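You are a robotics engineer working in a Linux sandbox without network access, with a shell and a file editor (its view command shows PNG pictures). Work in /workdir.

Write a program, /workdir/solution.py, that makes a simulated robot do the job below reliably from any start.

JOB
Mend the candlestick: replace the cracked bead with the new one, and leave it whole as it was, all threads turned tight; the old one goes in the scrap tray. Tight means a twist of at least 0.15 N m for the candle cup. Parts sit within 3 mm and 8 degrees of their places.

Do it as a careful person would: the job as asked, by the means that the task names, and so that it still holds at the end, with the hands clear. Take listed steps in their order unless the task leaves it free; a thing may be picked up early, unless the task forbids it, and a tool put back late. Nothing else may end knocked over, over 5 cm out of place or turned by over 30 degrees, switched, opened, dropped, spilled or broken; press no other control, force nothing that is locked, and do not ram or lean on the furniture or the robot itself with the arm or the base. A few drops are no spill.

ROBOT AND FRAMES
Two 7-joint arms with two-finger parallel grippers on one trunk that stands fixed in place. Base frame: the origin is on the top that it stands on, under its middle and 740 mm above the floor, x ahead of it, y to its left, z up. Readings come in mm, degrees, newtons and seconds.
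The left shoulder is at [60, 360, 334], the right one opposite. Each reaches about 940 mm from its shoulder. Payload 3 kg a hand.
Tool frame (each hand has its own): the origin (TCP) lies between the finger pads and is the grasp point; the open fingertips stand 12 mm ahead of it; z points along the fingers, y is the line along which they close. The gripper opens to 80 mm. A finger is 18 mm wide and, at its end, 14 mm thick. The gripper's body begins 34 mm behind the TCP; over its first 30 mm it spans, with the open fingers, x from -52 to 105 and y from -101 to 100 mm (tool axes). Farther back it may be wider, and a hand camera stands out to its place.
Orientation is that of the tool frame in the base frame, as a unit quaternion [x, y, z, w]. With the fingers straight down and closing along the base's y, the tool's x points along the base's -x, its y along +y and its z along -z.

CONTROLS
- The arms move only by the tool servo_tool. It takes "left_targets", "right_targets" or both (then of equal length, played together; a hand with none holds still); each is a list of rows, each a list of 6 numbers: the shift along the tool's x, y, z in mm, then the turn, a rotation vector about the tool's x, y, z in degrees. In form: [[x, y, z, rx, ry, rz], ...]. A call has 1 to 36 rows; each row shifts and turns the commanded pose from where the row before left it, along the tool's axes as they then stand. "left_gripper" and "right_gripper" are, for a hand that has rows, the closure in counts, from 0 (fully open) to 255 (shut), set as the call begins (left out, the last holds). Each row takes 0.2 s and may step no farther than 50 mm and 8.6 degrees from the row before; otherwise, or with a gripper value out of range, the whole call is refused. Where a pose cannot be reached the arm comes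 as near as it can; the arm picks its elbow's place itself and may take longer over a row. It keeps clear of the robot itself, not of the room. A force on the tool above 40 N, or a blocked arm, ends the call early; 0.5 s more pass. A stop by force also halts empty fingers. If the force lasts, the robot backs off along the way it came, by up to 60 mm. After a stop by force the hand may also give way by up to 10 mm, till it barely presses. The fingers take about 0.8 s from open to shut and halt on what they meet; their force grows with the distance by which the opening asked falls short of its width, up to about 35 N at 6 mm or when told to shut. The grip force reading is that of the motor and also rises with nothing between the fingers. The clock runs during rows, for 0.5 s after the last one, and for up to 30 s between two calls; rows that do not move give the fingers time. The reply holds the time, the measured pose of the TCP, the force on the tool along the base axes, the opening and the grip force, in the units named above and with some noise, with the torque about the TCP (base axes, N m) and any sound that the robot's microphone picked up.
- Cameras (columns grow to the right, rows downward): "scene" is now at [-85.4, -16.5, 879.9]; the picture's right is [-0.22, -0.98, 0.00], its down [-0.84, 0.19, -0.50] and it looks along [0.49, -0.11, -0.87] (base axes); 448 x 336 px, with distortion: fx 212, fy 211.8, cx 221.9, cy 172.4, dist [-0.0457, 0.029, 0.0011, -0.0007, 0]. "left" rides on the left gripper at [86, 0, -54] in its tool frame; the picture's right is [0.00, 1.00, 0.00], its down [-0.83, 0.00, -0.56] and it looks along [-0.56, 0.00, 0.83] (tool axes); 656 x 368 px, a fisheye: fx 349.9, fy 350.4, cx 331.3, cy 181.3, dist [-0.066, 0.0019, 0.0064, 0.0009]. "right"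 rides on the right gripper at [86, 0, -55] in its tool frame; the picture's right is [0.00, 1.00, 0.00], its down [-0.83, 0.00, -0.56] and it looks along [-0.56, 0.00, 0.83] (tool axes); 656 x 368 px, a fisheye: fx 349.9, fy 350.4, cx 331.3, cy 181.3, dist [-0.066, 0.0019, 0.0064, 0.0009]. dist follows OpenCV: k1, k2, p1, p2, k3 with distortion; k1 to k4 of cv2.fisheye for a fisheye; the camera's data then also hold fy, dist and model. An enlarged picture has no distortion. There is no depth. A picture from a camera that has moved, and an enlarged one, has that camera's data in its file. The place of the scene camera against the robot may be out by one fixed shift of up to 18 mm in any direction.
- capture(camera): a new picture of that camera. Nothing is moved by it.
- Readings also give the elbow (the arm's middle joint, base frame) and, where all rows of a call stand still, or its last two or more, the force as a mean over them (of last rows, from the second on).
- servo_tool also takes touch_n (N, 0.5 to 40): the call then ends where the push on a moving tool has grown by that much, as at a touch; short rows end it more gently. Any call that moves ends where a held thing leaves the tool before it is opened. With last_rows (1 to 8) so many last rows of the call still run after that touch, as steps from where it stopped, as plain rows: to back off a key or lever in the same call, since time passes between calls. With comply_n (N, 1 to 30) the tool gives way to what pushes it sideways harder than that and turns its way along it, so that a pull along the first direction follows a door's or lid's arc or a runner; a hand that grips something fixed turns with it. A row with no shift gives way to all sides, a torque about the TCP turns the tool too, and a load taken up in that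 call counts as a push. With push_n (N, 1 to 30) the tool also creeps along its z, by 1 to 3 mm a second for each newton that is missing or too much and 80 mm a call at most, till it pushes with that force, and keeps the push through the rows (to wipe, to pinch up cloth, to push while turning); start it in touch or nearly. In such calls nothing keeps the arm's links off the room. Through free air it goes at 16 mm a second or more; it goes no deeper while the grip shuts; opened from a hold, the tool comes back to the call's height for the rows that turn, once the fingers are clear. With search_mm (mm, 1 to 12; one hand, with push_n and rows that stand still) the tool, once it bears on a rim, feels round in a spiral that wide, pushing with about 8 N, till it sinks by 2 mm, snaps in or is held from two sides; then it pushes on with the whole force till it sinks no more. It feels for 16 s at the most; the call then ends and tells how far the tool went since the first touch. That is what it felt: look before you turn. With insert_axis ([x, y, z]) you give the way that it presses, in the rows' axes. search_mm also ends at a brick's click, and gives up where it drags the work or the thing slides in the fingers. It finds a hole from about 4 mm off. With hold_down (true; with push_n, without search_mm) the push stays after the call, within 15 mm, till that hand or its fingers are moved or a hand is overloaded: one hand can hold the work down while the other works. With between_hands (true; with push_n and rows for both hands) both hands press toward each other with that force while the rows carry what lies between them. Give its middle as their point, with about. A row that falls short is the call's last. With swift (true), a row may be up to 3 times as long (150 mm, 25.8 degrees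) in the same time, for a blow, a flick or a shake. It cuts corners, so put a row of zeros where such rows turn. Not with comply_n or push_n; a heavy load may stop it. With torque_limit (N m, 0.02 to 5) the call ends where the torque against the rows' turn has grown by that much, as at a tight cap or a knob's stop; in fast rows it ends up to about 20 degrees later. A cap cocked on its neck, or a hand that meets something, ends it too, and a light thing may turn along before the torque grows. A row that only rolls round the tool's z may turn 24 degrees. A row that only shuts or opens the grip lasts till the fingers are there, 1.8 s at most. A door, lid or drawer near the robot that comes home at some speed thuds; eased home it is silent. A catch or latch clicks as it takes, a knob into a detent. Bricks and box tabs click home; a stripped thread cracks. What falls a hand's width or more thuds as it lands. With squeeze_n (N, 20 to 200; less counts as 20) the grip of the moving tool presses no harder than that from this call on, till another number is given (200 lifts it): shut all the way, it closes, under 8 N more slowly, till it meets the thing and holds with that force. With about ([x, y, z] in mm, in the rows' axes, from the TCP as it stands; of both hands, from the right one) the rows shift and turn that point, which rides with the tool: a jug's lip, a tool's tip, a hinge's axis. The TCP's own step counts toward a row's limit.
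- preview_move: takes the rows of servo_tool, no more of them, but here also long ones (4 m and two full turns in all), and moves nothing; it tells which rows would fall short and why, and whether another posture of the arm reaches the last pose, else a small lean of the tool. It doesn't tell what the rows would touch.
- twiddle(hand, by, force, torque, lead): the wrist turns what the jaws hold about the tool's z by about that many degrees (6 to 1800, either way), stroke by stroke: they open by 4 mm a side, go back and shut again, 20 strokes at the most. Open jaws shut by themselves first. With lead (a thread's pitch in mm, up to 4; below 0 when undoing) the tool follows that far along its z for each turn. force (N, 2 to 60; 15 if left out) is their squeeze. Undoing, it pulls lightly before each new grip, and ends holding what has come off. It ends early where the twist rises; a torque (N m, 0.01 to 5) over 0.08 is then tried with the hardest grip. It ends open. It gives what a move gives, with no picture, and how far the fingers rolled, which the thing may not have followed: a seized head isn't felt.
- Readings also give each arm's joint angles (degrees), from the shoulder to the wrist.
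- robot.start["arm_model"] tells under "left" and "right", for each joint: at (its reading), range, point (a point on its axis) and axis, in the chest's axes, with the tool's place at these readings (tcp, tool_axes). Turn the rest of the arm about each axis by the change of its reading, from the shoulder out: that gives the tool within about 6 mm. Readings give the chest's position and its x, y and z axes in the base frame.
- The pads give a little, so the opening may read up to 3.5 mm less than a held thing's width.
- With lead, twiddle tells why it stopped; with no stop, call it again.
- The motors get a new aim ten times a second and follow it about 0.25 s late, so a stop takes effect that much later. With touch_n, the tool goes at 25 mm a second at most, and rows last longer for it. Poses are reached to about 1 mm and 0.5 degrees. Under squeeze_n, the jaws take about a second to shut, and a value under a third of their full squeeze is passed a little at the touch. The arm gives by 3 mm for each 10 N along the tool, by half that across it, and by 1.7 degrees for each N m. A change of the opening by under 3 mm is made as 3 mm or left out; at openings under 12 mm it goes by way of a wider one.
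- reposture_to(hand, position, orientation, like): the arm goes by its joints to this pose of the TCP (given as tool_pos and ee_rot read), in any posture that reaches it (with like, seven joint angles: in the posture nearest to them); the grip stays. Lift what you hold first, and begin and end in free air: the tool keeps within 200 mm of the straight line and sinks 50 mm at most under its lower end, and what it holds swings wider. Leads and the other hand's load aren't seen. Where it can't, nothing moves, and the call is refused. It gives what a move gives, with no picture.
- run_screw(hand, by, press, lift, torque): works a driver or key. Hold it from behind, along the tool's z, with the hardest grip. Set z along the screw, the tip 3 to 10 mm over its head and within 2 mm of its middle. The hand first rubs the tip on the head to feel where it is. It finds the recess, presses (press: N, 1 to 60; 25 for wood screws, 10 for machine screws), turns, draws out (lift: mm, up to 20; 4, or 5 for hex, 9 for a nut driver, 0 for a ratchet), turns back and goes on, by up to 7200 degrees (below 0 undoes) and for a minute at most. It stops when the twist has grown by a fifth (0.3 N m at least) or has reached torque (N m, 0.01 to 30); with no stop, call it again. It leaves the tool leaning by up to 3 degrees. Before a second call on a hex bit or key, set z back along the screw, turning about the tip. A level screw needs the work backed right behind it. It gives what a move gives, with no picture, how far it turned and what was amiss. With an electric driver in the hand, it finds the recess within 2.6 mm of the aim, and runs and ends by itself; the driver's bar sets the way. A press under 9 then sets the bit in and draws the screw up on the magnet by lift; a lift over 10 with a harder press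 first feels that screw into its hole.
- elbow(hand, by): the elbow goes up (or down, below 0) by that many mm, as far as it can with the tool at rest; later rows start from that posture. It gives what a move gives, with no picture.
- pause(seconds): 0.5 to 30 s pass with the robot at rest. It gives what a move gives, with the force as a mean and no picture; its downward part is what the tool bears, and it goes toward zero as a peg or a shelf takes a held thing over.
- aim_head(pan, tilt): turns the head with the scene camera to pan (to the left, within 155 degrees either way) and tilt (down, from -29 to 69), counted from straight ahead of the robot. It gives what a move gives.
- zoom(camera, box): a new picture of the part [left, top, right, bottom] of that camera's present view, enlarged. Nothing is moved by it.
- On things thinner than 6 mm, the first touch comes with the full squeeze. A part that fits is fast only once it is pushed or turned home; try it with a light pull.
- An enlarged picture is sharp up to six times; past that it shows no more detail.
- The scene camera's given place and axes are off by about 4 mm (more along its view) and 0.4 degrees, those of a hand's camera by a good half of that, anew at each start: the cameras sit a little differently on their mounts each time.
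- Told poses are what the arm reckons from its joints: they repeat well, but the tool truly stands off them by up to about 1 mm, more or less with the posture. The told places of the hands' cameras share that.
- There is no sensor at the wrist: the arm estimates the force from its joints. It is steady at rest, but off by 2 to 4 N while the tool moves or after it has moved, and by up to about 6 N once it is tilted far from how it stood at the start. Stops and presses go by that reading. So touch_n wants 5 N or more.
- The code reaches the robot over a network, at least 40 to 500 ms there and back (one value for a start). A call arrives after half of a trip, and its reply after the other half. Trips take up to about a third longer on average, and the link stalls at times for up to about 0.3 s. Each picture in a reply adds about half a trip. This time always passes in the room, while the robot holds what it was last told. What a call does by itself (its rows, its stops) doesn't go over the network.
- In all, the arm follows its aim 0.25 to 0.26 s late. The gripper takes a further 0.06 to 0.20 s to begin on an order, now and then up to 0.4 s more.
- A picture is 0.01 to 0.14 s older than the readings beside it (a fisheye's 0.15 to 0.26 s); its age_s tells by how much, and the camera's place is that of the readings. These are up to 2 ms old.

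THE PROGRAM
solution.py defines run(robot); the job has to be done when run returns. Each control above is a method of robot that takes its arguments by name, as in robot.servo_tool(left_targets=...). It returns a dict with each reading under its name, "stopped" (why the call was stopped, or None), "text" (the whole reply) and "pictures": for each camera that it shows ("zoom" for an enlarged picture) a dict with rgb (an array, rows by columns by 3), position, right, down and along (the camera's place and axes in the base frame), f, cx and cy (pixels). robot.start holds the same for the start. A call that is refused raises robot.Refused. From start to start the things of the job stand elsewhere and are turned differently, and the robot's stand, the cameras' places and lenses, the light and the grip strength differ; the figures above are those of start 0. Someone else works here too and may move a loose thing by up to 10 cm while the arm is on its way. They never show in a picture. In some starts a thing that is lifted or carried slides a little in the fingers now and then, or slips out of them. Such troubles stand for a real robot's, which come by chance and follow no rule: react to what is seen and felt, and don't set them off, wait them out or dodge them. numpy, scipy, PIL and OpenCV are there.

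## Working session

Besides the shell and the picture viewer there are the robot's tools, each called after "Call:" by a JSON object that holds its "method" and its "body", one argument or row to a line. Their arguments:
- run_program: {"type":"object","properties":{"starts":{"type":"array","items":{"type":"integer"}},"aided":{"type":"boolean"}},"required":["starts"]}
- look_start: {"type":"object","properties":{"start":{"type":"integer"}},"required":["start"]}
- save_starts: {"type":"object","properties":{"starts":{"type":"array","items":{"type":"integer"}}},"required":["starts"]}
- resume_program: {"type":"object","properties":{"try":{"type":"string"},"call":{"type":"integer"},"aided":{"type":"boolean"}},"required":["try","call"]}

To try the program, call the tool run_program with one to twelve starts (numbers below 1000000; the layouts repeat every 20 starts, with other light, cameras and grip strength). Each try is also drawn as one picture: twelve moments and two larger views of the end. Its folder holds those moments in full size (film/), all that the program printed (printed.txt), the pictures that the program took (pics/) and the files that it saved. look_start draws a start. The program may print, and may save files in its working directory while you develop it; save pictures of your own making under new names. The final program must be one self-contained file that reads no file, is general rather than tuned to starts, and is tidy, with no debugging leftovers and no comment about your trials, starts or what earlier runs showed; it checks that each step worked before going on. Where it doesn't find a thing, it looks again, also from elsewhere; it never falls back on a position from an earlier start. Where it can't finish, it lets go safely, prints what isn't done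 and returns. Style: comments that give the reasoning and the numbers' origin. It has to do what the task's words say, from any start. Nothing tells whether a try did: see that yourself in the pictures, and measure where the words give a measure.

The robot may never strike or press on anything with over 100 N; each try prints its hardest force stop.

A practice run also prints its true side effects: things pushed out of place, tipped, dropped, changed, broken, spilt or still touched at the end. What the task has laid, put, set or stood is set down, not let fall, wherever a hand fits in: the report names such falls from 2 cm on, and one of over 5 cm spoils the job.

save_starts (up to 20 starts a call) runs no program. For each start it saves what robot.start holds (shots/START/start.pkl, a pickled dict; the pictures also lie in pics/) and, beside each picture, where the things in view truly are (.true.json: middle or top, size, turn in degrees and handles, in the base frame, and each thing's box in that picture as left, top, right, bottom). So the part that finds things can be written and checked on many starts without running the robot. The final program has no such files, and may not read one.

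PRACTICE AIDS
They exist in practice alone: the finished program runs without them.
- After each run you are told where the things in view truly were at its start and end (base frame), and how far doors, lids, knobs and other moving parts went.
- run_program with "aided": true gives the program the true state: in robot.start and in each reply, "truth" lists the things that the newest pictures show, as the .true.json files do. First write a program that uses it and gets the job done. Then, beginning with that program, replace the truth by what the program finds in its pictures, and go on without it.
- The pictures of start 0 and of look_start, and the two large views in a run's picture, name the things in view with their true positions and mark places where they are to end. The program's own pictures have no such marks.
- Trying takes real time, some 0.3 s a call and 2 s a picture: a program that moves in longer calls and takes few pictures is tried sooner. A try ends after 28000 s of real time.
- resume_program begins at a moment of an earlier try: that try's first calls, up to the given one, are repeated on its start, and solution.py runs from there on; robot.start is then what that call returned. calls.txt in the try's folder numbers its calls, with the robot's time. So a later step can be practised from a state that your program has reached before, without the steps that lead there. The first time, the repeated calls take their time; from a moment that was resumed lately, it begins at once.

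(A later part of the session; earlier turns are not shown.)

View /workdir/pics/all0.png

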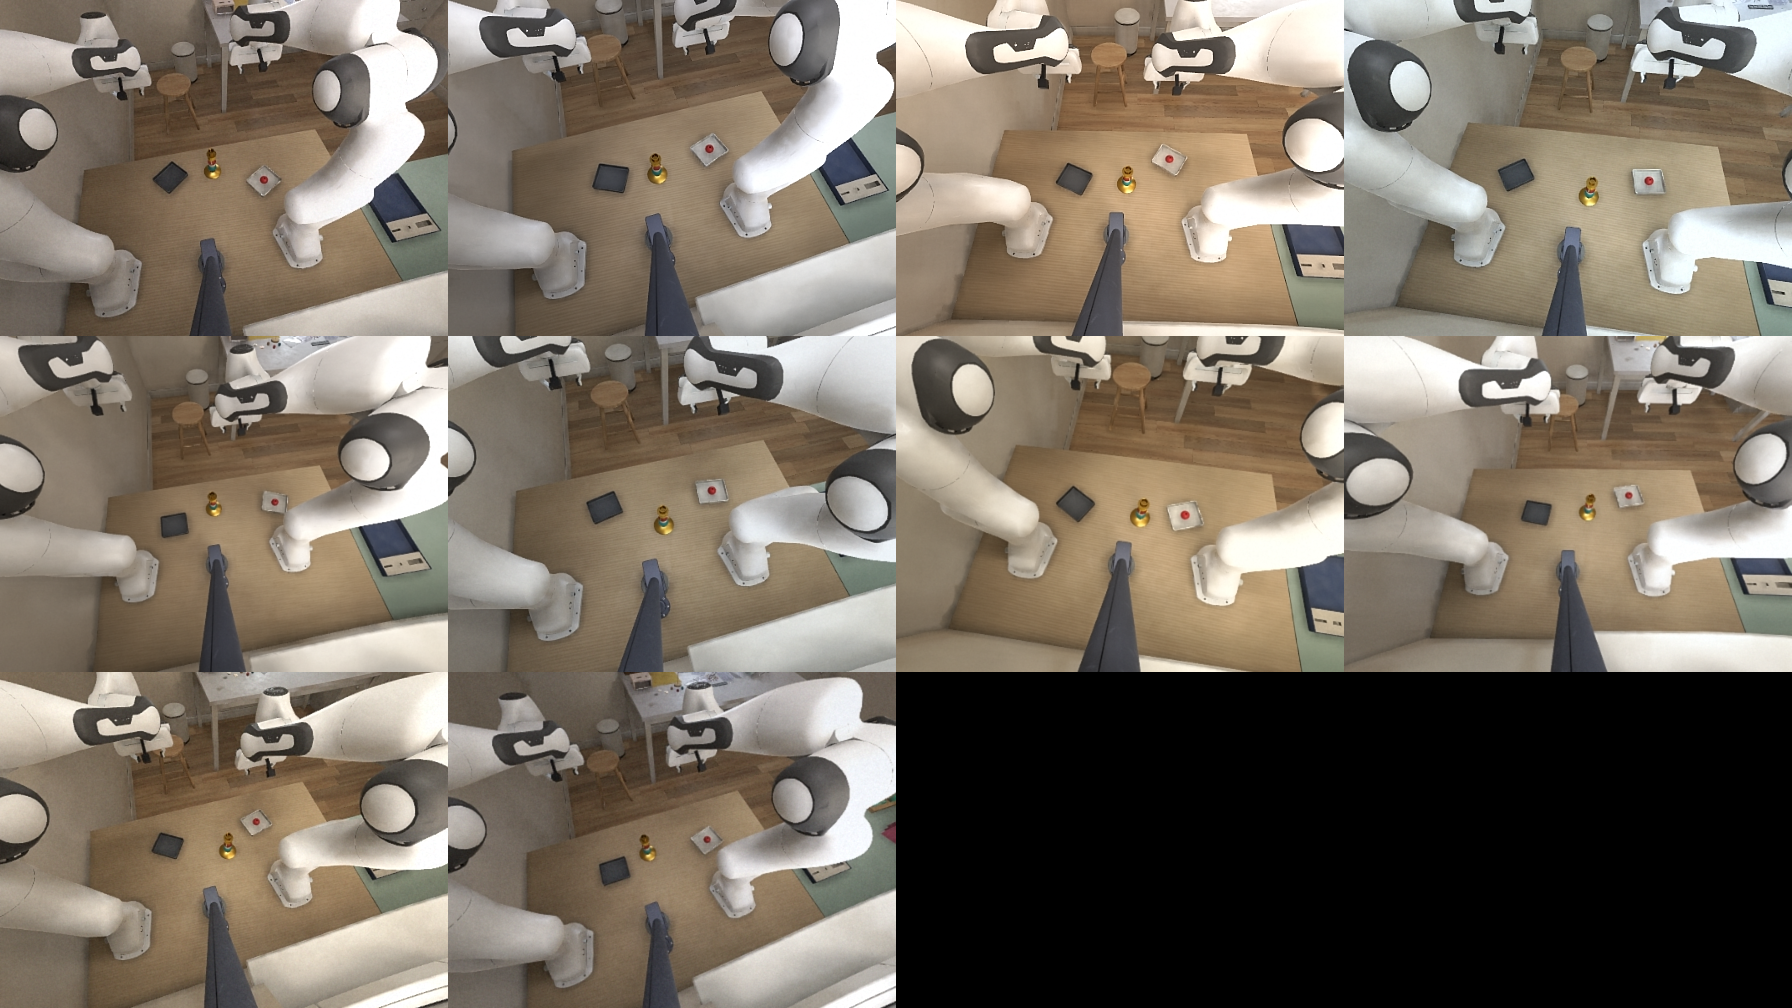

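View /workdir/pics/all1.png

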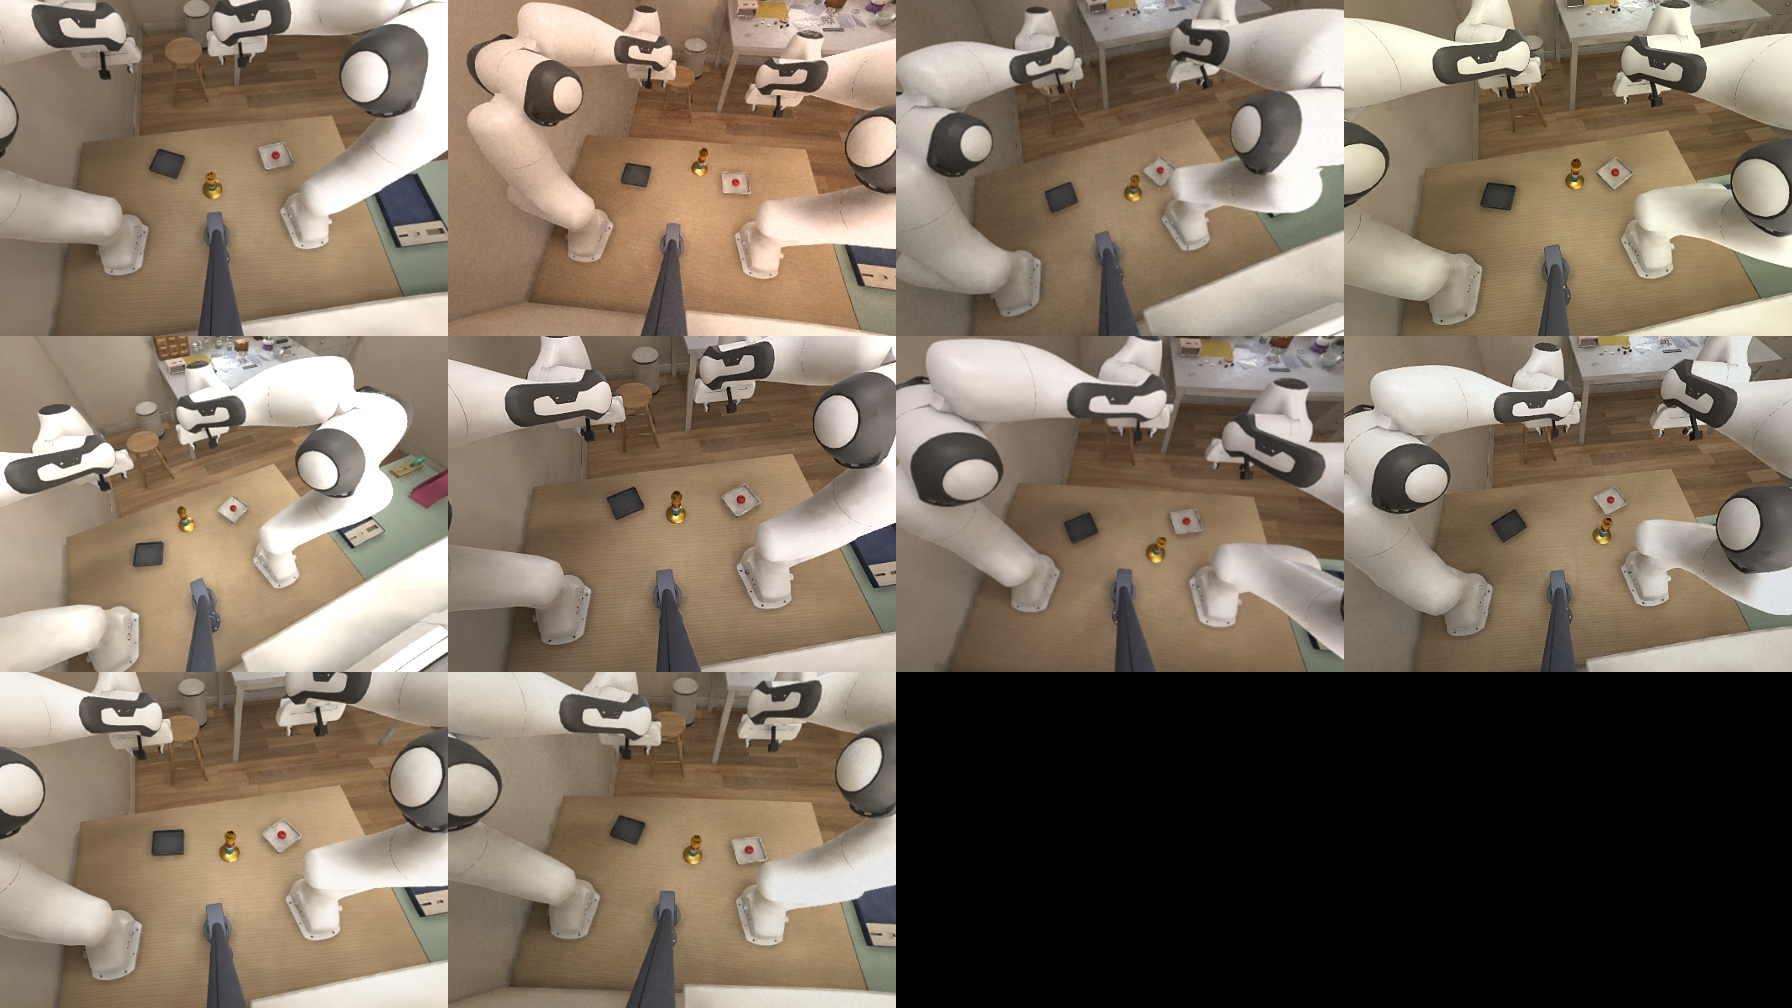

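```bash
mkdir -p /workdir/dev && cd /workdir && cat > dev/base.py <<'EOF'
import numpy as np, cv2, pickle
from scipy.spatial.transform import Rotation as Rot

def tool_frame(z, x_hint):
    z=np.asarray(z,float); z/=np.linalg.norm(z)
    x=np.asarray(x_hint,float); x=x-z*(x@z); x/=np.linalg.norm(x)
    return np.column_stack([x,np.cross(z,x),z])
def down(yaw):
    a=np.radians(yaw)
    return tool_frame([0,0,-1],[-np.cos(a),-np.sin(a),0])
def rows_between(p0,R0,p1,R1,step=45,turn=8):
    rv=Rot.from_matrix(R0.T@R1).as_rotvec()
    n=int(max(1,np.ceil(np.linalg.norm(p1-p0)/step),np.ceil(np.degrees(np.linalg.norm(rv))/turn)))
    dR=Rot.from_rotvec(rv/n).as_matrix(); rows=[];R=R0
    for i in range(n):
        rows.append([*(R.T@(p1-p0)/n),*np.degrees(rv/n)]); R=R@dR
    return [[float(v) for v in r] for r in rows]
class Bot:
    def __init__(s,robot):
        s.r=robot; s.last=dict(robot.start); s.log=[]
    def note(s,rep):
        s.last.update(rep); return rep
    def pose(s,h):
        return np.array(s.last[h+'_tool_pos'],float),Rot.from_quat(s.last[h+'_ee_rot']).as_matrix()
    def go(s,h,p,R=None,grip=None,step=45,turn=8,**kw):
        p0,R0=s.pose(h); R=R0 if R is None else R
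        rows=rows_between(p0,R0,np.asarray(p,float),R,step,turn)
        while rows:
            a={h+'_targets':rows[:36]}; rows=rows[36:]
            if grip is not None: a[h+'_gripper']=grip
            rep=s.note(s.r.servo_tool(**a,**kw))
            if rep['stopped']: print('STOP',rep['stopped']); break
        return rep
    def snap(s,cam,name):
        rep=s.r.capture(camera=cam); pic=rep['pictures'][cam]
        pickle.dump(pic,open(name+'.pkl','wb')); return pic
EOF
cat > dev/e1.py <<'EOF'
def run(robot):
    b=Bot(robot)
    T={t['name']:t for t in robot.start['truth']} if isinstance(robot.start['truth'],list) else {t['name']:t for t in robot.start['truth']['things']}
    c=np.array(T['candlestick foot']['centre']); c[2]=0
    bx=T['cracked bead']['box']; u=(bx[0]+bx[2])/2; v=(bx[1]+bx[3])/2
    r=robot.zoom(camera='scene',box=[u-37,v-28,u+37,v+28]); print(r['text']); print({k:(v if k!='rgb' else v.shape) for k,v in r['pictures']['zoom'].items()})
    r=b.go('right',c+[0,0,300],down(45)); print(r['text'], list(r['pictures']))
    r=robot.capture(camera='right'); print(r['text'])
    r=b.go('right',c+[-60,-60,240],down(45)); print(r['text'])
    r=robot.capture(camera='right')
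    r=b.go('right',c+[-85,-85,110],down(45)); print(r['text'])
    r=robot.capture(camera='right')
    r=robot.zoom(camera='right',box=[230,100,430,368]);print({k:(v if k!='rgb' else v.shape) for k,v in r['pictures']['zoom'].items()})
    r=robot.capture(camera='scene')
    n=np.array(T['new bead']['centre'])
    r=b.go('right',c+[-85,-85,240],down(45))
    r=b.go('right',n+[0,0,200],down(45))
    r=b.go('right',n+[0,0,60],down(45)); print(r['text'])
    r=robot.capture(camera='right')
EOF
cat dev/base.py dev/e1.py > solution.py
```

```text
(no output)
```

Call:
{"method": "run_program", "body": {
  "starts": [0],
  "aided": true
}}

```text
start 0: the program crashed; ended at 0 s after 0 calls; force stops 0; side effects: none; picture: runs/002_start0/film.png
truly, at the start (base frame, mm): candlestick foot middle [407.0, -84.0, 70.0], turned 126.0 degrees; large teal bead middle [407.0, -84.0, 41.0], turned 126.0 degrees; large cream bead middle [407.0, -84.0, 66.0], turned 126.0 degrees; new bead middle [300.0, -305.0, 20.0], turned 119.0 degrees; large yellow bead middle [407.0, -84.0, 118.0], turned 126.0 degrees; candle cup middle [407.0, -84.0, 149.0], turned 126.0 degrees; cracked bead middle [407.0, -84.0, 90.0], turned 126.0 degrees; scrap top [413.0, 116.0, 4.0], turned 129.0 degrees; scrap tray middle [413.0, 116.0, 11.0], turned 129.0 degrees
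truly, at the end (base frame, mm): candlestick foot middle [407.0, -84.0, 70.0], turned 126.0 degrees; large teal bead middle [407.0, -84.0, 41.0], turned 126.0 degrees; large cream bead middle [407.0, -84.0, 66.0], turned 126.0 degrees; new bead middle [300.0, -305.0, 20.0], turned 119.0 degrees; large yellow bead middle [407.0, -84.0, 118.0], turned 126.0 degrees; candle cup middle [407.0, -84.0, 149.0], turned 126.0 degrees; cracked bead middle [407.0, -84.0, 90.0], turned 126.0 degrees; scrap top [413.0, 116.0, 4.0], turned 129.0 degrees; scrap tray middle [413.0, 116.0, 11.0], turned 129.0 degrees
Traceback (most recent call last):
  File "solution.py", line 41, in run
    bx=T['cracked bead']['box']; u=(bx[0]+bx[2])/2; v=(bx[1]+bx[3])/2
       ~~~~~~~~~~~~~~~~~^^^^^^^
KeyError: 'box'
```

```bash
cd /workdir && python3 - <<'EOF'
s=open('dev/e1.py').read()
s=s.replace("bx=T['cracked bead']['box']; u=(bx[0]+bx[2])/2; v=(bx[1]+bx[3])/2","u,v=212,163; print(robot.start['truth'])")
open('dev/e1.py','w').write(s)
EOF
cat dev/base.py dev/e1.py > solution.py
```

```text
(no output)
```

Call:
{"method": "run_program", "body": {
  "starts": [0],
  "aided": true
}}

```text
start 0: the program ran to its end; ended at 13 s after 13 calls; force stops 0; side effects: none; picture: runs/003_start0/film.png
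truly, at the start (base frame, mm): candlestick foot middle [407.0, -84.0, 70.0], turned 126.0 degrees; large teal bead middle [407.0, -84.0, 41.0], turned 126.0 degrees; large cream bead middle [407.0, -84.0, 66.0], turned 126.0 degrees; new bead middle [300.0, -305.0, 20.0], turned 119.0 degrees; large yellow bead middle [407.0, -84.0, 118.0], turned 126.0 degrees; candle cup middle [407.0, -84.0, 149.0], turned 126.0 degrees; cracked bead middle [407.0, -84.0, 90.0], turned 126.0 degrees; scrap top [413.0, 116.0, 4.0], turned 129.0 degrees; scrap tray middle [413.0, 116.0, 11.0], turned 129.0 degrees
truly, at the end (base frame, mm): candlestick foot middle [407.0, -84.0, 70.0], turned 126.0 degrees; large teal bead middle [407.0, -84.0, 41.0], turned 126.0 degrees; large cream bead middle [407.0, -84.0, 66.0], turned 126.0 degrees; new bead middle [300.0, -305.0, 20.0], turned 119.0 degrees; large yellow bead middle [407.0, -84.0, 118.0], turned 126.0 degrees; candle cup middle [407.0, -84.0, 149.0], turned 126.0 degrees; cracked bead middle [407.0, -84.0, 90.0], turned 126.0 degrees; scrap top [413.0, 116.0, 4.0], turned 129.0 degrees; spares tray middle [300.0, -305.0, 11.0], turned 119.0 degrees; scrap tray middle [413.0, 116.0, 11.0], turned 129.0 degrees
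eft_elbow: [212.9, 323.9, 620.0]
right_tool_pos: [347.2, -143.9, 240.7]
right_ee_rot: [-0.385, 0.923, -0.001, 0.0]
right_wrist_force: [-0.3, 0.5, 0.2]
right_torque: [-0.04, 0.02, 0.0]
right_gripper_width: 79.9
right_grip_force: 0.1
right_joint angles: [23.1, -26.4, 14.8, 159.4, 8.9, 46.6, -15.0]
right_elbow: [-12.0, -368.2, 653.0]
right joints allow a turn about the tool's z of: [170.0, -250.0]
chest position: [0.1, -0.1, 333.9]
chest axes: [[1.0, 0.0, 0.0], [0.0, 1.0, 0.0], [0.0, 0.0, 1.0]]
head pan, tilt: [-12.5, 59.9]
time_s: 6.5
left_tool_pos: [661.4, 199.1, 304.2]
left_ee_rot: [0.0, 1.0, 0.0, 0.0]
left_wrist_force: [-0.6, -0.2, 1.8]
left_torque: [0.0, -0.09, -0.06]
left_gripper_width: 79.9
left_grip_force: 0.0
left_joint angles: [11.2, 14.2, 4.1, 104.0, -1.1, 61.8, 15.7]
left_elbow: [212.9, 323.9, 620.0]
right_tool_pos: [321.5, -169.0, 110.2]
right_ee_rot: [-0.38, 0.925, 0.002, -0.001]
right_wrist_force: [-0.2, -0.2, 0.4]
right_torque: [0.01, -0.01, 0.08]
right_gripper_width: 79.9
right_grip_force: 0.1
right_joint angles: [21.6, -7.7, 16.8, 169.7, 8.0, 17.9, -14.2]
right_elbow: [85.1, -325.0, 658.2]
right joints allow a turn about the tool's z of: [140.0, -210.0]
chest position: [0.1, -0.1, 333.9]
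chest axes: [[1.0, 0.0, 0.0], [0.0, 1.0, 0.0], [0.0, 0.0, 1.0]]
head pan, tilt: [-12.5, 59.9]
{'position': array([ 259.1, -229.1,  164.6]), 'right': array([-0.7036,  0.7106,  0.0041]), 'down': array([0.5889, 0.5798, 0.5631]), 'along': array([ 0.3977,  0.3986, -0.8263]), 'f': 749.5, 'cx': 331.5, 'cy': 184.0, 'age_s': 0.202, 'rgb': (656, 656, 3)}
time_s: 12.2
left_tool_pos: [661.4, 199.1, 304.3]
left_ee_rot: [0.0, 1.0, 0.0, 0.0]
left_wrist_force: [-0.4, -0.7, 0.2]
left_torque: [0.08, -0.08, 0.02]
left_gripper_width: 79.9
left_grip_force: 0.1
left_joint angles: [11.1, 14.2, 4.1, 104.0, -1.1, 61.8, 15.7]
left_elbow: [212.9, 323.9, 620.0]
right_tool_pos: [301.5, -304.7, 206.1]
right_ee_rot: [-0.387, 0.922, 0.0, 0.0]
right_wrist_force: [-0.7, 1.4, 2.2]
right_torque: [-0.22, 0.05, 0.09]
right_gripper_width: 79.9
right_grip_force: 0.0
right_joint angles: [-40.7, -87.7, 66.9, 173.6, 66.7, 90.2, -80.3]
right_elbow: [-129.0, -98.1, 378.9]
right hand out of reach, approached as far as the arm can: row 1 (row 1: the arm would meet the robot's body; short by 20.0 mm and 0.0 degrees)
right joints allow a turn about the tool's z of: [0.0, -130.0]
chest position: [0.1, -0.1, 333.9]
chest axes: [[1.0, 0.0, 0.0], [0.0, 1.0, 0.0], [0.0, 0.0, 1.0]]
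head pan, tilt: [-12.5, 59.9]
```

View /workdir/runs/003_start0/film.png

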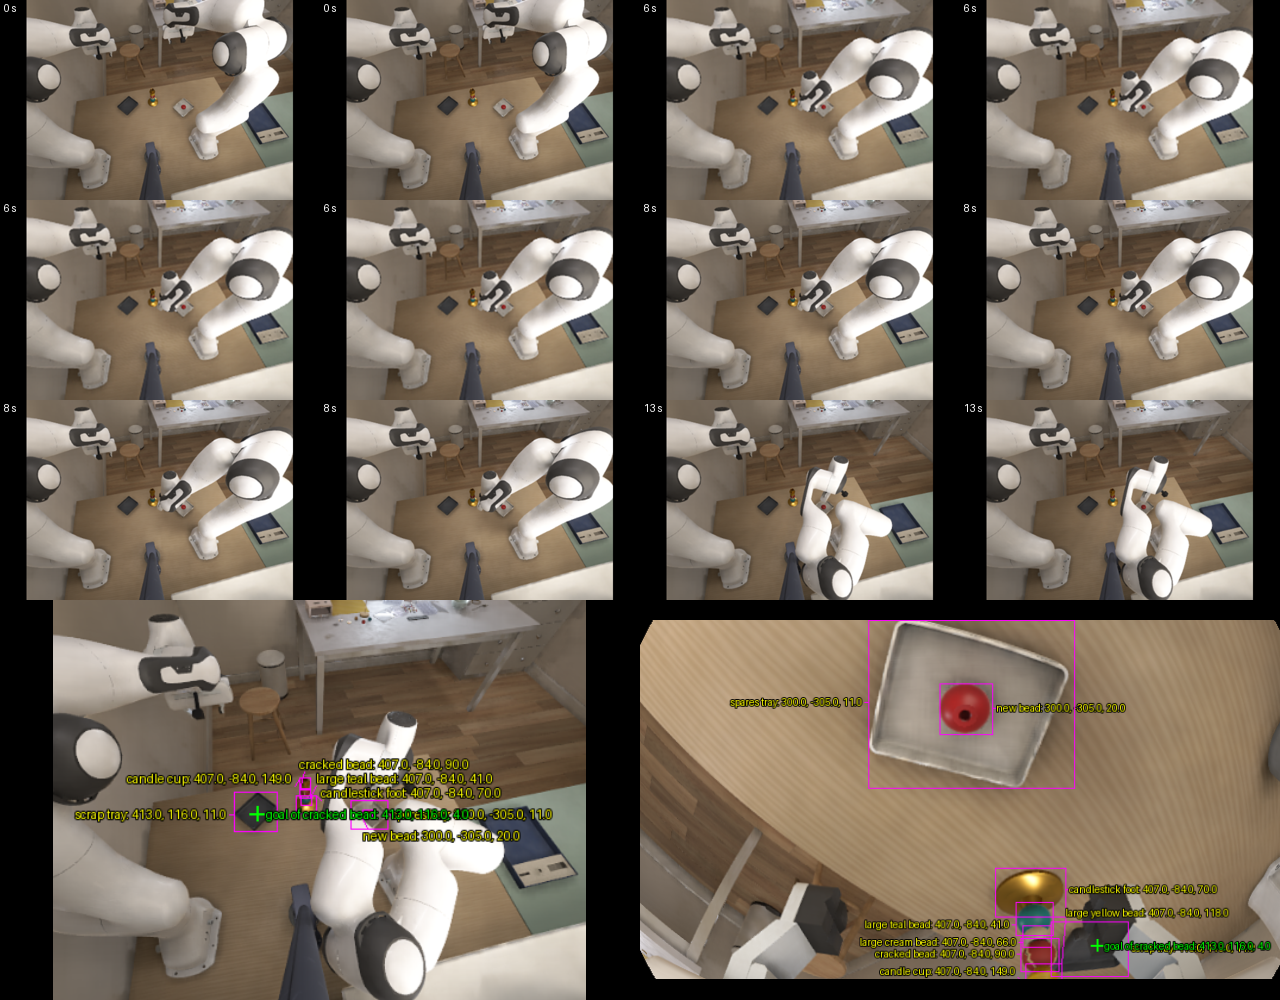

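```bash
cd /workdir/runs/003_start0/pics; python3 -c "
import cv2,numpy as np
a=[cv2.imread(f) for f in ['001_zoom.png','003_right.png','005_right.png','008_right.png']]
z=np.zeros((368,656,3),np.uint8); z[:333,:448]=a[0]
cv2.imwrite('/workdir/pics/m.png',np.vstack([np.hstack([z,a[1]]),np.hstack(a[2:])]))"
```

```text
(no output)
```

View /workdir/pics/m.png

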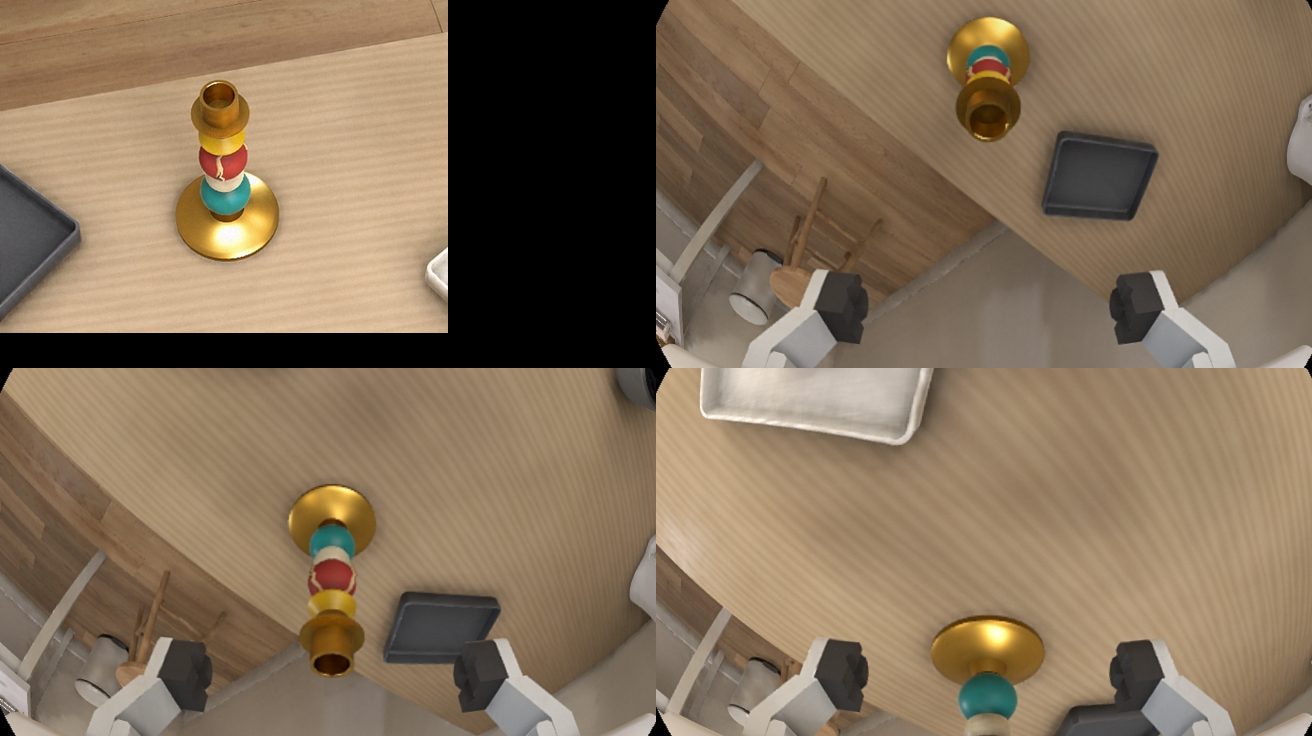

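View /workdir/runs/003_start0/pics/009_zoom.png

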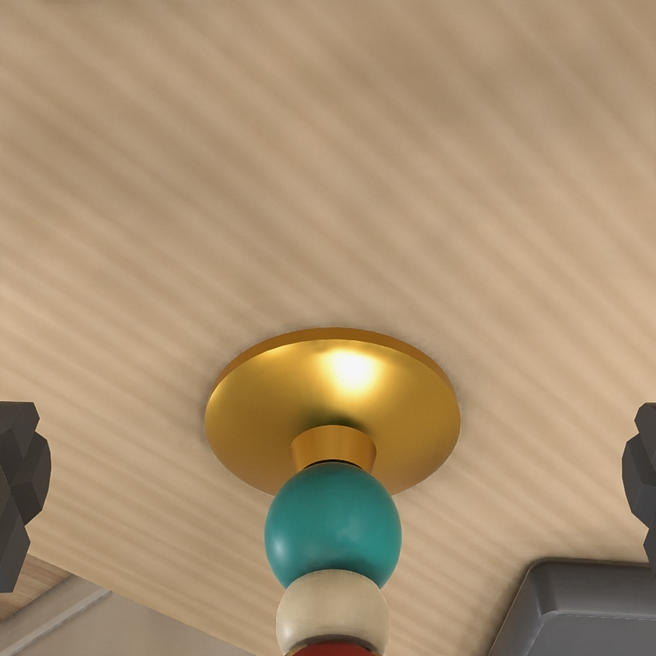

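```bash
cd /workdir && cat >> dev/base.py <<'EOF'
def tilted(yaw,tilt):
    a=np.radians(yaw);t=np.radians(tilt); d=np.array([np.cos(a),np.sin(a),0])
    return tool_frame(d*np.sin(t)+np.array([0,0,-np.cos(t)]),-d*np.cos(t)+np.array([0,0,-np.sin(t)]))
def truth(rep):
    return {t['name']:t for t in rep['truth']}
def brief(rep,h):
    keep=[l for l in rep['text'].split('\n') if not l.startswith(('chest','head',{'left':'right','right':'left'}[h]))]
    return ' | '.join(keep).replace(h+'_','')
EOF
cat > dev/e2.py <<'EOF'
def run(robot):
    b=Bot(robot)
    T=truth(robot.start)
    c=np.array(T['candlestick foot']['centre']); c[2]=0
    yaw=np.degrees(np.arctan2(c[1]-360,c[0]-60)); d=np.array([np.cos(np.radians(yaw)),np.sin(np.radians(yaw)),0])
    r=b.go('left',c-90*d+[0,0,260],tilted(yaw,20)); print(brief(r,'left'))
    r=b.go('left',c-90*d+[0,0,150],tilted(yaw,50)); print(brief(r,'left'))
    b.snap('left','side')
    r=robot.zoom(camera='left',box=[190,20,470,368]); pickle.dump(r['pictures']['zoom'],open('sidez.pkl','wb'))
    r=b.go('left',c-90*d+[0,0,260],tilted(yaw,20))
    r=b.go('left',c+[0,0,220],down(yaw)); print(brief(r,'left'))
    r=b.go('left',c+[0,0,162],down(yaw),step=15); print(brief(r,'left'))
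    b.snap('left','atcup')
    r=b.go('right',c+[150,-150,230],tilted(135,50)); print(brief(r,'right'))
    b.snap('right','hand')
    r=robot.twiddle(hand='left',by=-360,lead=-1.0); print(brief(r,'left'))
    r=robot.capture(camera='right'); print([(t['name'],t['centre'],t['yaw']) for t in r['truth'] if 'centre' in t])
EOF
cat dev/base.py dev/e2.py > solution.py
```

```text
(no output)
```

Call:
{"method": "run_program", "body": {
  "starts": [0],
  "aided": true
}}

```text
start 0: the program ran to its end; ended at 54 s after 12 calls; force stops 0; side effects: none; picture: runs/004_start0/film.png
truly, at the start (base frame, mm): candlestick foot middle [407.0, -84.0, 70.0], turned 126.0 degrees; large teal bead middle [407.0, -84.0, 41.0], turned 126.0 degrees; large cream bead middle [407.0, -84.0, 66.0], turned 126.0 degrees; new bead middle [300.0, -305.0, 20.0], turned 119.0 degrees; large yellow bead middle [407.0, -84.0, 118.0], turned 126.0 degrees; candle cup middle [407.0, -84.0, 149.0], turned 126.0 degrees; cracked bead middle [407.0, -84.0, 90.0], turned 126.0 degrees; scrap top [413.0, 116.0, 4.0], turned 129.0 degrees; scrap tray middle [413.0, 116.0, 11.0], turned 129.0 degrees
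truly, at the end (base frame, mm): candlestick foot middle [407.0, -84.0, 70.0], turned 131.0 degrees; large teal bead middle [407.0, -84.0, 41.0], turned 131.0 degrees; large cream bead middle [407.0, -84.0, 66.0], turned 131.0 degrees; new bead middle [300.0, -305.0, 20.0], turned 119.0 degrees; large yellow bead middle [407.0, -84.0, 118.0], turned 132.0 degrees; candle cup middle [407.0, -84.0, 150.0], turned 125.0 degrees; cracked bead middle [407.0, -84.0, 90.0], turned 131.0 degrees; scrap top [413.0, 116.0, 4.0], turned 129.0 degrees; scrap tray middle [413.0, 116.0, 11.0], turned 129.0 degrees; spares tray middle [300.0, -305.0, 11.0], turned 119.0 degrees
ool_pos: [350.8, -13.4, 258.8] | ee_rot: [0.43, 0.886, -0.073, 0.157] | wrist_force: [0.9, 0.4, 1.3] | torque: [0.23, 0.06, -0.04] | gripper_width: 79.9 | grip_force: 0.0 | joint angles: [32.0, -14.3, 21.7, 152.4, 11.5, 21.4, -7.9] | elbow: [40.9, 335.9, 658.9] | left joints allow a turn about the tool's z of: [250.0, -160.0]
time_s: 5.9 | tool_pos: [352.5, -13.5, 151.1] | ee_rot: [0.399, 0.813, -0.188, 0.38] | wrist_force: [0.1, 0.0, 0.0] | torque: [0.17, -0.12, 0.05] | gripper_width: 79.9 | grip_force: 0.1 | joint angles: [-32.2, -52.2, 100.2, 151.4, 148.3, 37.5, -101.8] | elbow: [-115.1, 153.1, 515.9] | left joints allow a turn about the tool's z of: [0.0, -260.0]
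time_s: 9.8 | tool_pos: [406.5, -84.9, 220.6] | ee_rot: [0.439, 0.898, 0.003, 0.0] | wrist_force: [0.1, 0.2, 2.8] | torque: [0.08, -0.06, 0.12] | gripper_width: 79.9 | grip_force: 0.0 | joint angles: [-55.8, -43.4, 99.8, 118.8, 49.0, 63.1, -32.3] | elbow: [0.0, 126.0, 554.1] | left joints allow a turn about the tool's z of: [200.0, -80.0]
time_s: 11.4 | tool_pos: [407.0, -84.4, 161.1] | ee_rot: [0.44, 0.898, 0.0, 0.001] | wrist_force: [0.1, 0.0, 2.8] | torque: [0.22, -0.12, 0.12] | gripper_width: 79.9 | grip_force: 0.1 | joint angles: [-60.6, -46.2, 107.8, 120.2, 54.6, 57.3, -35.1] | elbow: [8.2, 108.1, 534.9] | left joints allow a turn about the tool's z of: [200.0, -60.0]
time_s: 16.2 | tool_pos: [557.3, -234.5, 230.8] | ee_rot: [0.837, -0.347, -0.389, -0.164] | wrist_force: [2.8, -0.2, -1.6] | torque: [0.14, 0.61, -0.05] | gripper_width: 79.9 | grip_force: 0.0 | joint angles: [-4.0, 21.3, 5.8, 108.2, 32.3, 89.1, -145.0] | elbow: [251.0, -365.1, 598.9] | right joints allow a turn about the tool's z of: [270.0, -70.0]
time_s: 53.3 | tool_pos: [406.8, -83.1, 161.9] | ee_rot: [0.437, 0.9, -0.001, 0.003] | wrist_force: [-1.5, 0.0, 1.6] | mean force: [-1.43, -0.12, 1.54] | torque: [0.04, -0.06, 0.03] | gripper_width: 42.3 | grip_force: 0.0 | joint angles: [-63.4, -39.8, 112.1, 121.4, 48.4, 52.4, -31.6] | elbow: [27.0, 124.0, 557.0] | fingers rolled: -360.0 | strokes: 3
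[('candlestick foot', [407.0, -84.0, 70.0], 131.0), ('large teal bead', [407.0, -84.0, 41.0], 131.0), ('large cream bead', [407.0, -84.0, 66.0], 131.0), ('new bead', [300.0, -305.0, 20.0], 119.0), ('large yellow bead', [407.0, -84.0, 118.0], 132.0), ('candle cup', [407.0, -84.0, 150.0], 125.0), ('cracked bead', [407.0, -84.0, 90.0], 131.0), ('scrap tray', [413.0, 116.0, 11.0], 129.0), ('spares tray', [300.0, -305.0, 11.0], 119.0)]
```

```bash
cd /workdir/runs/004_start0; ls . pics; python3 -c "
import cv2,numpy as np,glob
fs=[f for f in sorted(glob.glob('pics/*.png')) if '000_' not in f]
a=[cv2.imread(f) for f in fs]; print(fs,[x.shape for x in a])
l=np.vstack([a[2],a[3]]); z=np.zeros((736,a[1].shape[1],3),np.uint8); z[:a[1].shape[0]]=a[1]
cv2.imwrite('/workdir/pics/m.png',np.hstack([z,l]))"
```

```text
.:
atcup.pkl
calls.txt
film
film.png
hand.pkl
pics
printed.txt
side.pkl
sidez.pkl
solution.py

pics:
000_left.json
000_left.png
000_right.json
000_right.png
000_scene.json
000_scene.png
004_left.json
004_left.png
005_zoom.json
005_zoom.png
010_left.json
010_left.png
012_right.json
012_right.png
016_right.json
016_right.png
['pics/004_left.png', 'pics/005_zoom.png', 'pics/010_left.png', 'pics/012_right.png', 'pics/016_right.png'] [(368, 656, 3), (656, 656, 3), (368, 656, 3), (368, 656, 3), (368, 656, 3)]
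```

View /workdir/pics/m.png

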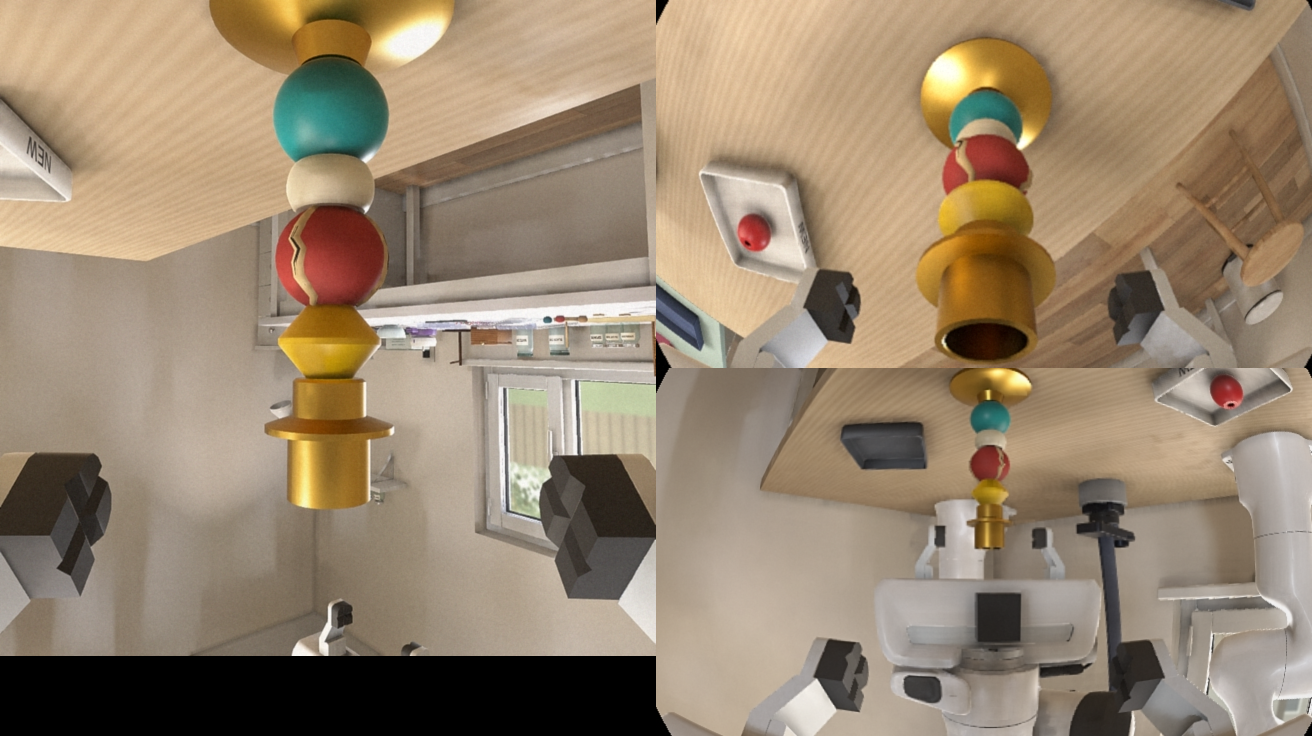

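```bash
cd /workdir && cat > dev/cam.py <<'EOF'
import numpy as np, cv2, json, pickle
def load(path):
    d={k:np.array(v) if isinstance(v,list) else v for k,v in json.load(open(path.replace('.png','.json'))).items()}
    d['rgb']=cv2.imread(path)[...,::-1].copy(); return d
def project(pic,P):
    P=np.asarray(P,float)-pic['position']
    x,y,z=P@pic['right'],P@pic['down'],P@pic['along']
    m=pic.get('model')
    if m=='fisheye':
        r=np.hypot(x,y)+1e-9; t=np.arctan2(r,z); k=pic['dist']; t2=t*t
        s=t*(1+t2*(k[0]+t2*(k[1]+t2*(k[2]+t2*k[3]))))/r; x,y=x*s,y*s
    else:
        x,y=x/z,y/z
        if m=='radial':
            k1,k2,p1,p2,k3=pic['dist']; r2=x*x+y*y; s=1+r2*(k1+r2*(k2+r2*k3))
            x,y=x*s+2*p1*x*y+p2*(r2+2*x*x),y*s+p1*(r2+2*y*y)+2*p2*x*y
    return np.stack([pic['cx']+pic['f']*x,pic['cy']+pic.get('fy',pic['f'])*y],-1)
def rectify(pic,c,w,z0,z1,s=5,grid=True):
    d=np.array([c[0],c[1],0])-pic['position']*[1,1,0]; d/=np.linalg.norm(d); e=np.array([d[1],-d[0],0])
    u=np.arange(-w*s,w*s+1)/s; z=np.arange(z1*s,z0*s-1,-1)/s
    P=np.array([c[0],c[1],0])+u[None,:,None]*e+z[:,None,None]*np.array([0,0,1.])
    m=project(pic,P).astype(np.float32); im=cv2.remap(pic['rgb'][...,::-1],m[...,0],m[...,1],cv2.INTER_CUBIC)
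    if grid:
        for zz in range(int(np.ceil(z0/10)*10),z1+1,10):
            y=int((z1-zz)*s); im[min(y,im.shape[0]-1),::3]=0; cv2.putText(im,str(zz),(0,y-2),0,.4,(0,0,0))
        for uu in range(-int(w/10)*10,w+1,10): im[::3,int((uu+w)*s)]=0
    return im
EOF
python3 -c "
import sys; sys.path.insert(0,'dev')
from cam import *
p=load('runs/004_start0/pics/005_zoom.png'); print(p['position'])
q=load('runs/003_start0/pics/009_zoom.png'); print(q['position'])
cv2.imwrite('pics/m.png',np.hstack([rectify(p,[407,-84],45,-10,175,6),rectify(q,[407,-84],45,-10,175,6)]))"
```

```text
[292.8  62.8 120.2]
[ 259.1 -229.1  164.6]
```

View /workdir/pics/m.png

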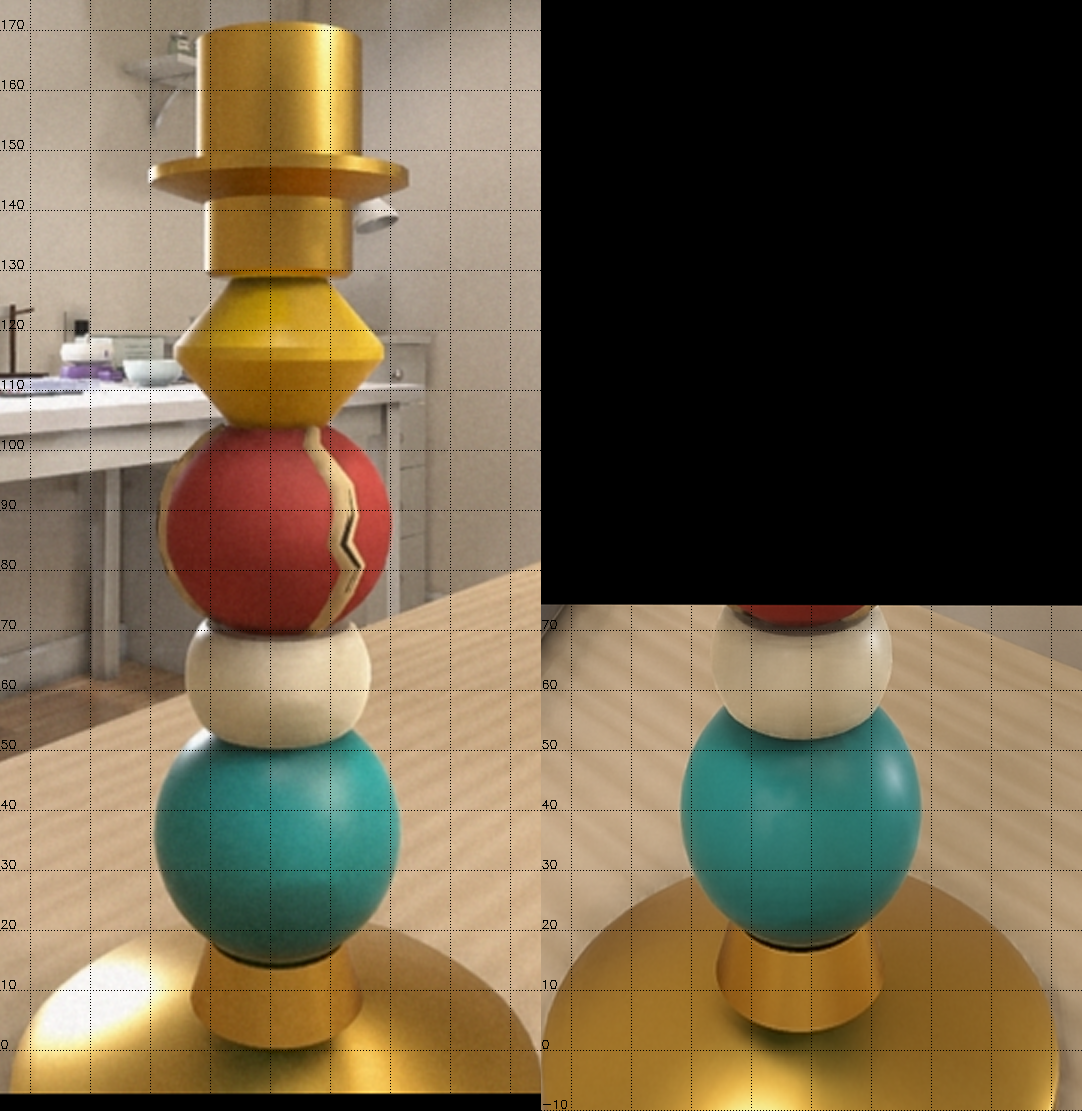

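```bash
cd /workdir && cat > dev/e3.py <<'EOF'
def st(rep):
    T=truth(rep)
    return ' '.join(f"{n.split()[-2][:4]}:{T[n]['centre']},{T[n]['yaw']},{T[n]['tilt']}" for n in ['candlestick foot','candle cup'] if n in T)
def run(robot):
    b=Bot(robot)
    T=truth(robot.start)
    c=np.array(T['candlestick foot']['centre']); c[2]=0
    yaw=np.degrees(np.arctan2(c[1]-360,c[0]-60))
    b.go('left',c+[0,0,230],down(yaw))
    r=b.go('left',c+[0,0,161],down(yaw),step=15); print(brief(r,'left'))
    robot.capture(camera='left')
    Z=[0]*6
    def show(tag,r):
        print(tag,r['time_s'],r['left_tool_pos'],r['left_wrist_force'],r['left_torque'],r['left_gripper_width'],r['left_grip_force'],r['left_joint angles'][6],st(r),r['stopped'],[k for k in r if k not in robot.start and 'allow' not in k])
    show('rest',robot.pause(seconds=1))
    r=robot.servo_tool(left_targets=[Z]*6,left_gripper=255); show('shut',r)
    for i in range(5):
        r=robot.servo_tool(left_targets=[[0,0,0,0,0,3]]); show('+3',r)
    r=robot.servo_tool(left_targets=[Z]*6,push_n=20); show('push',r)
    for i in range(5):
        r=robot.servo_tool(left_targets=[[0,0,0,0,0,3]],push_n=20); show('+3p',r)
    print(r['text'])
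    for i in range(14):
        r=robot.servo_tool(left_targets=[[0,0,0,0,0,-4]],push_n=20); show('-4p',r)
    robot.capture(camera='left')
EOF
cat dev/base.py dev/e3.py > solution.py
```

```text
(no output)
```

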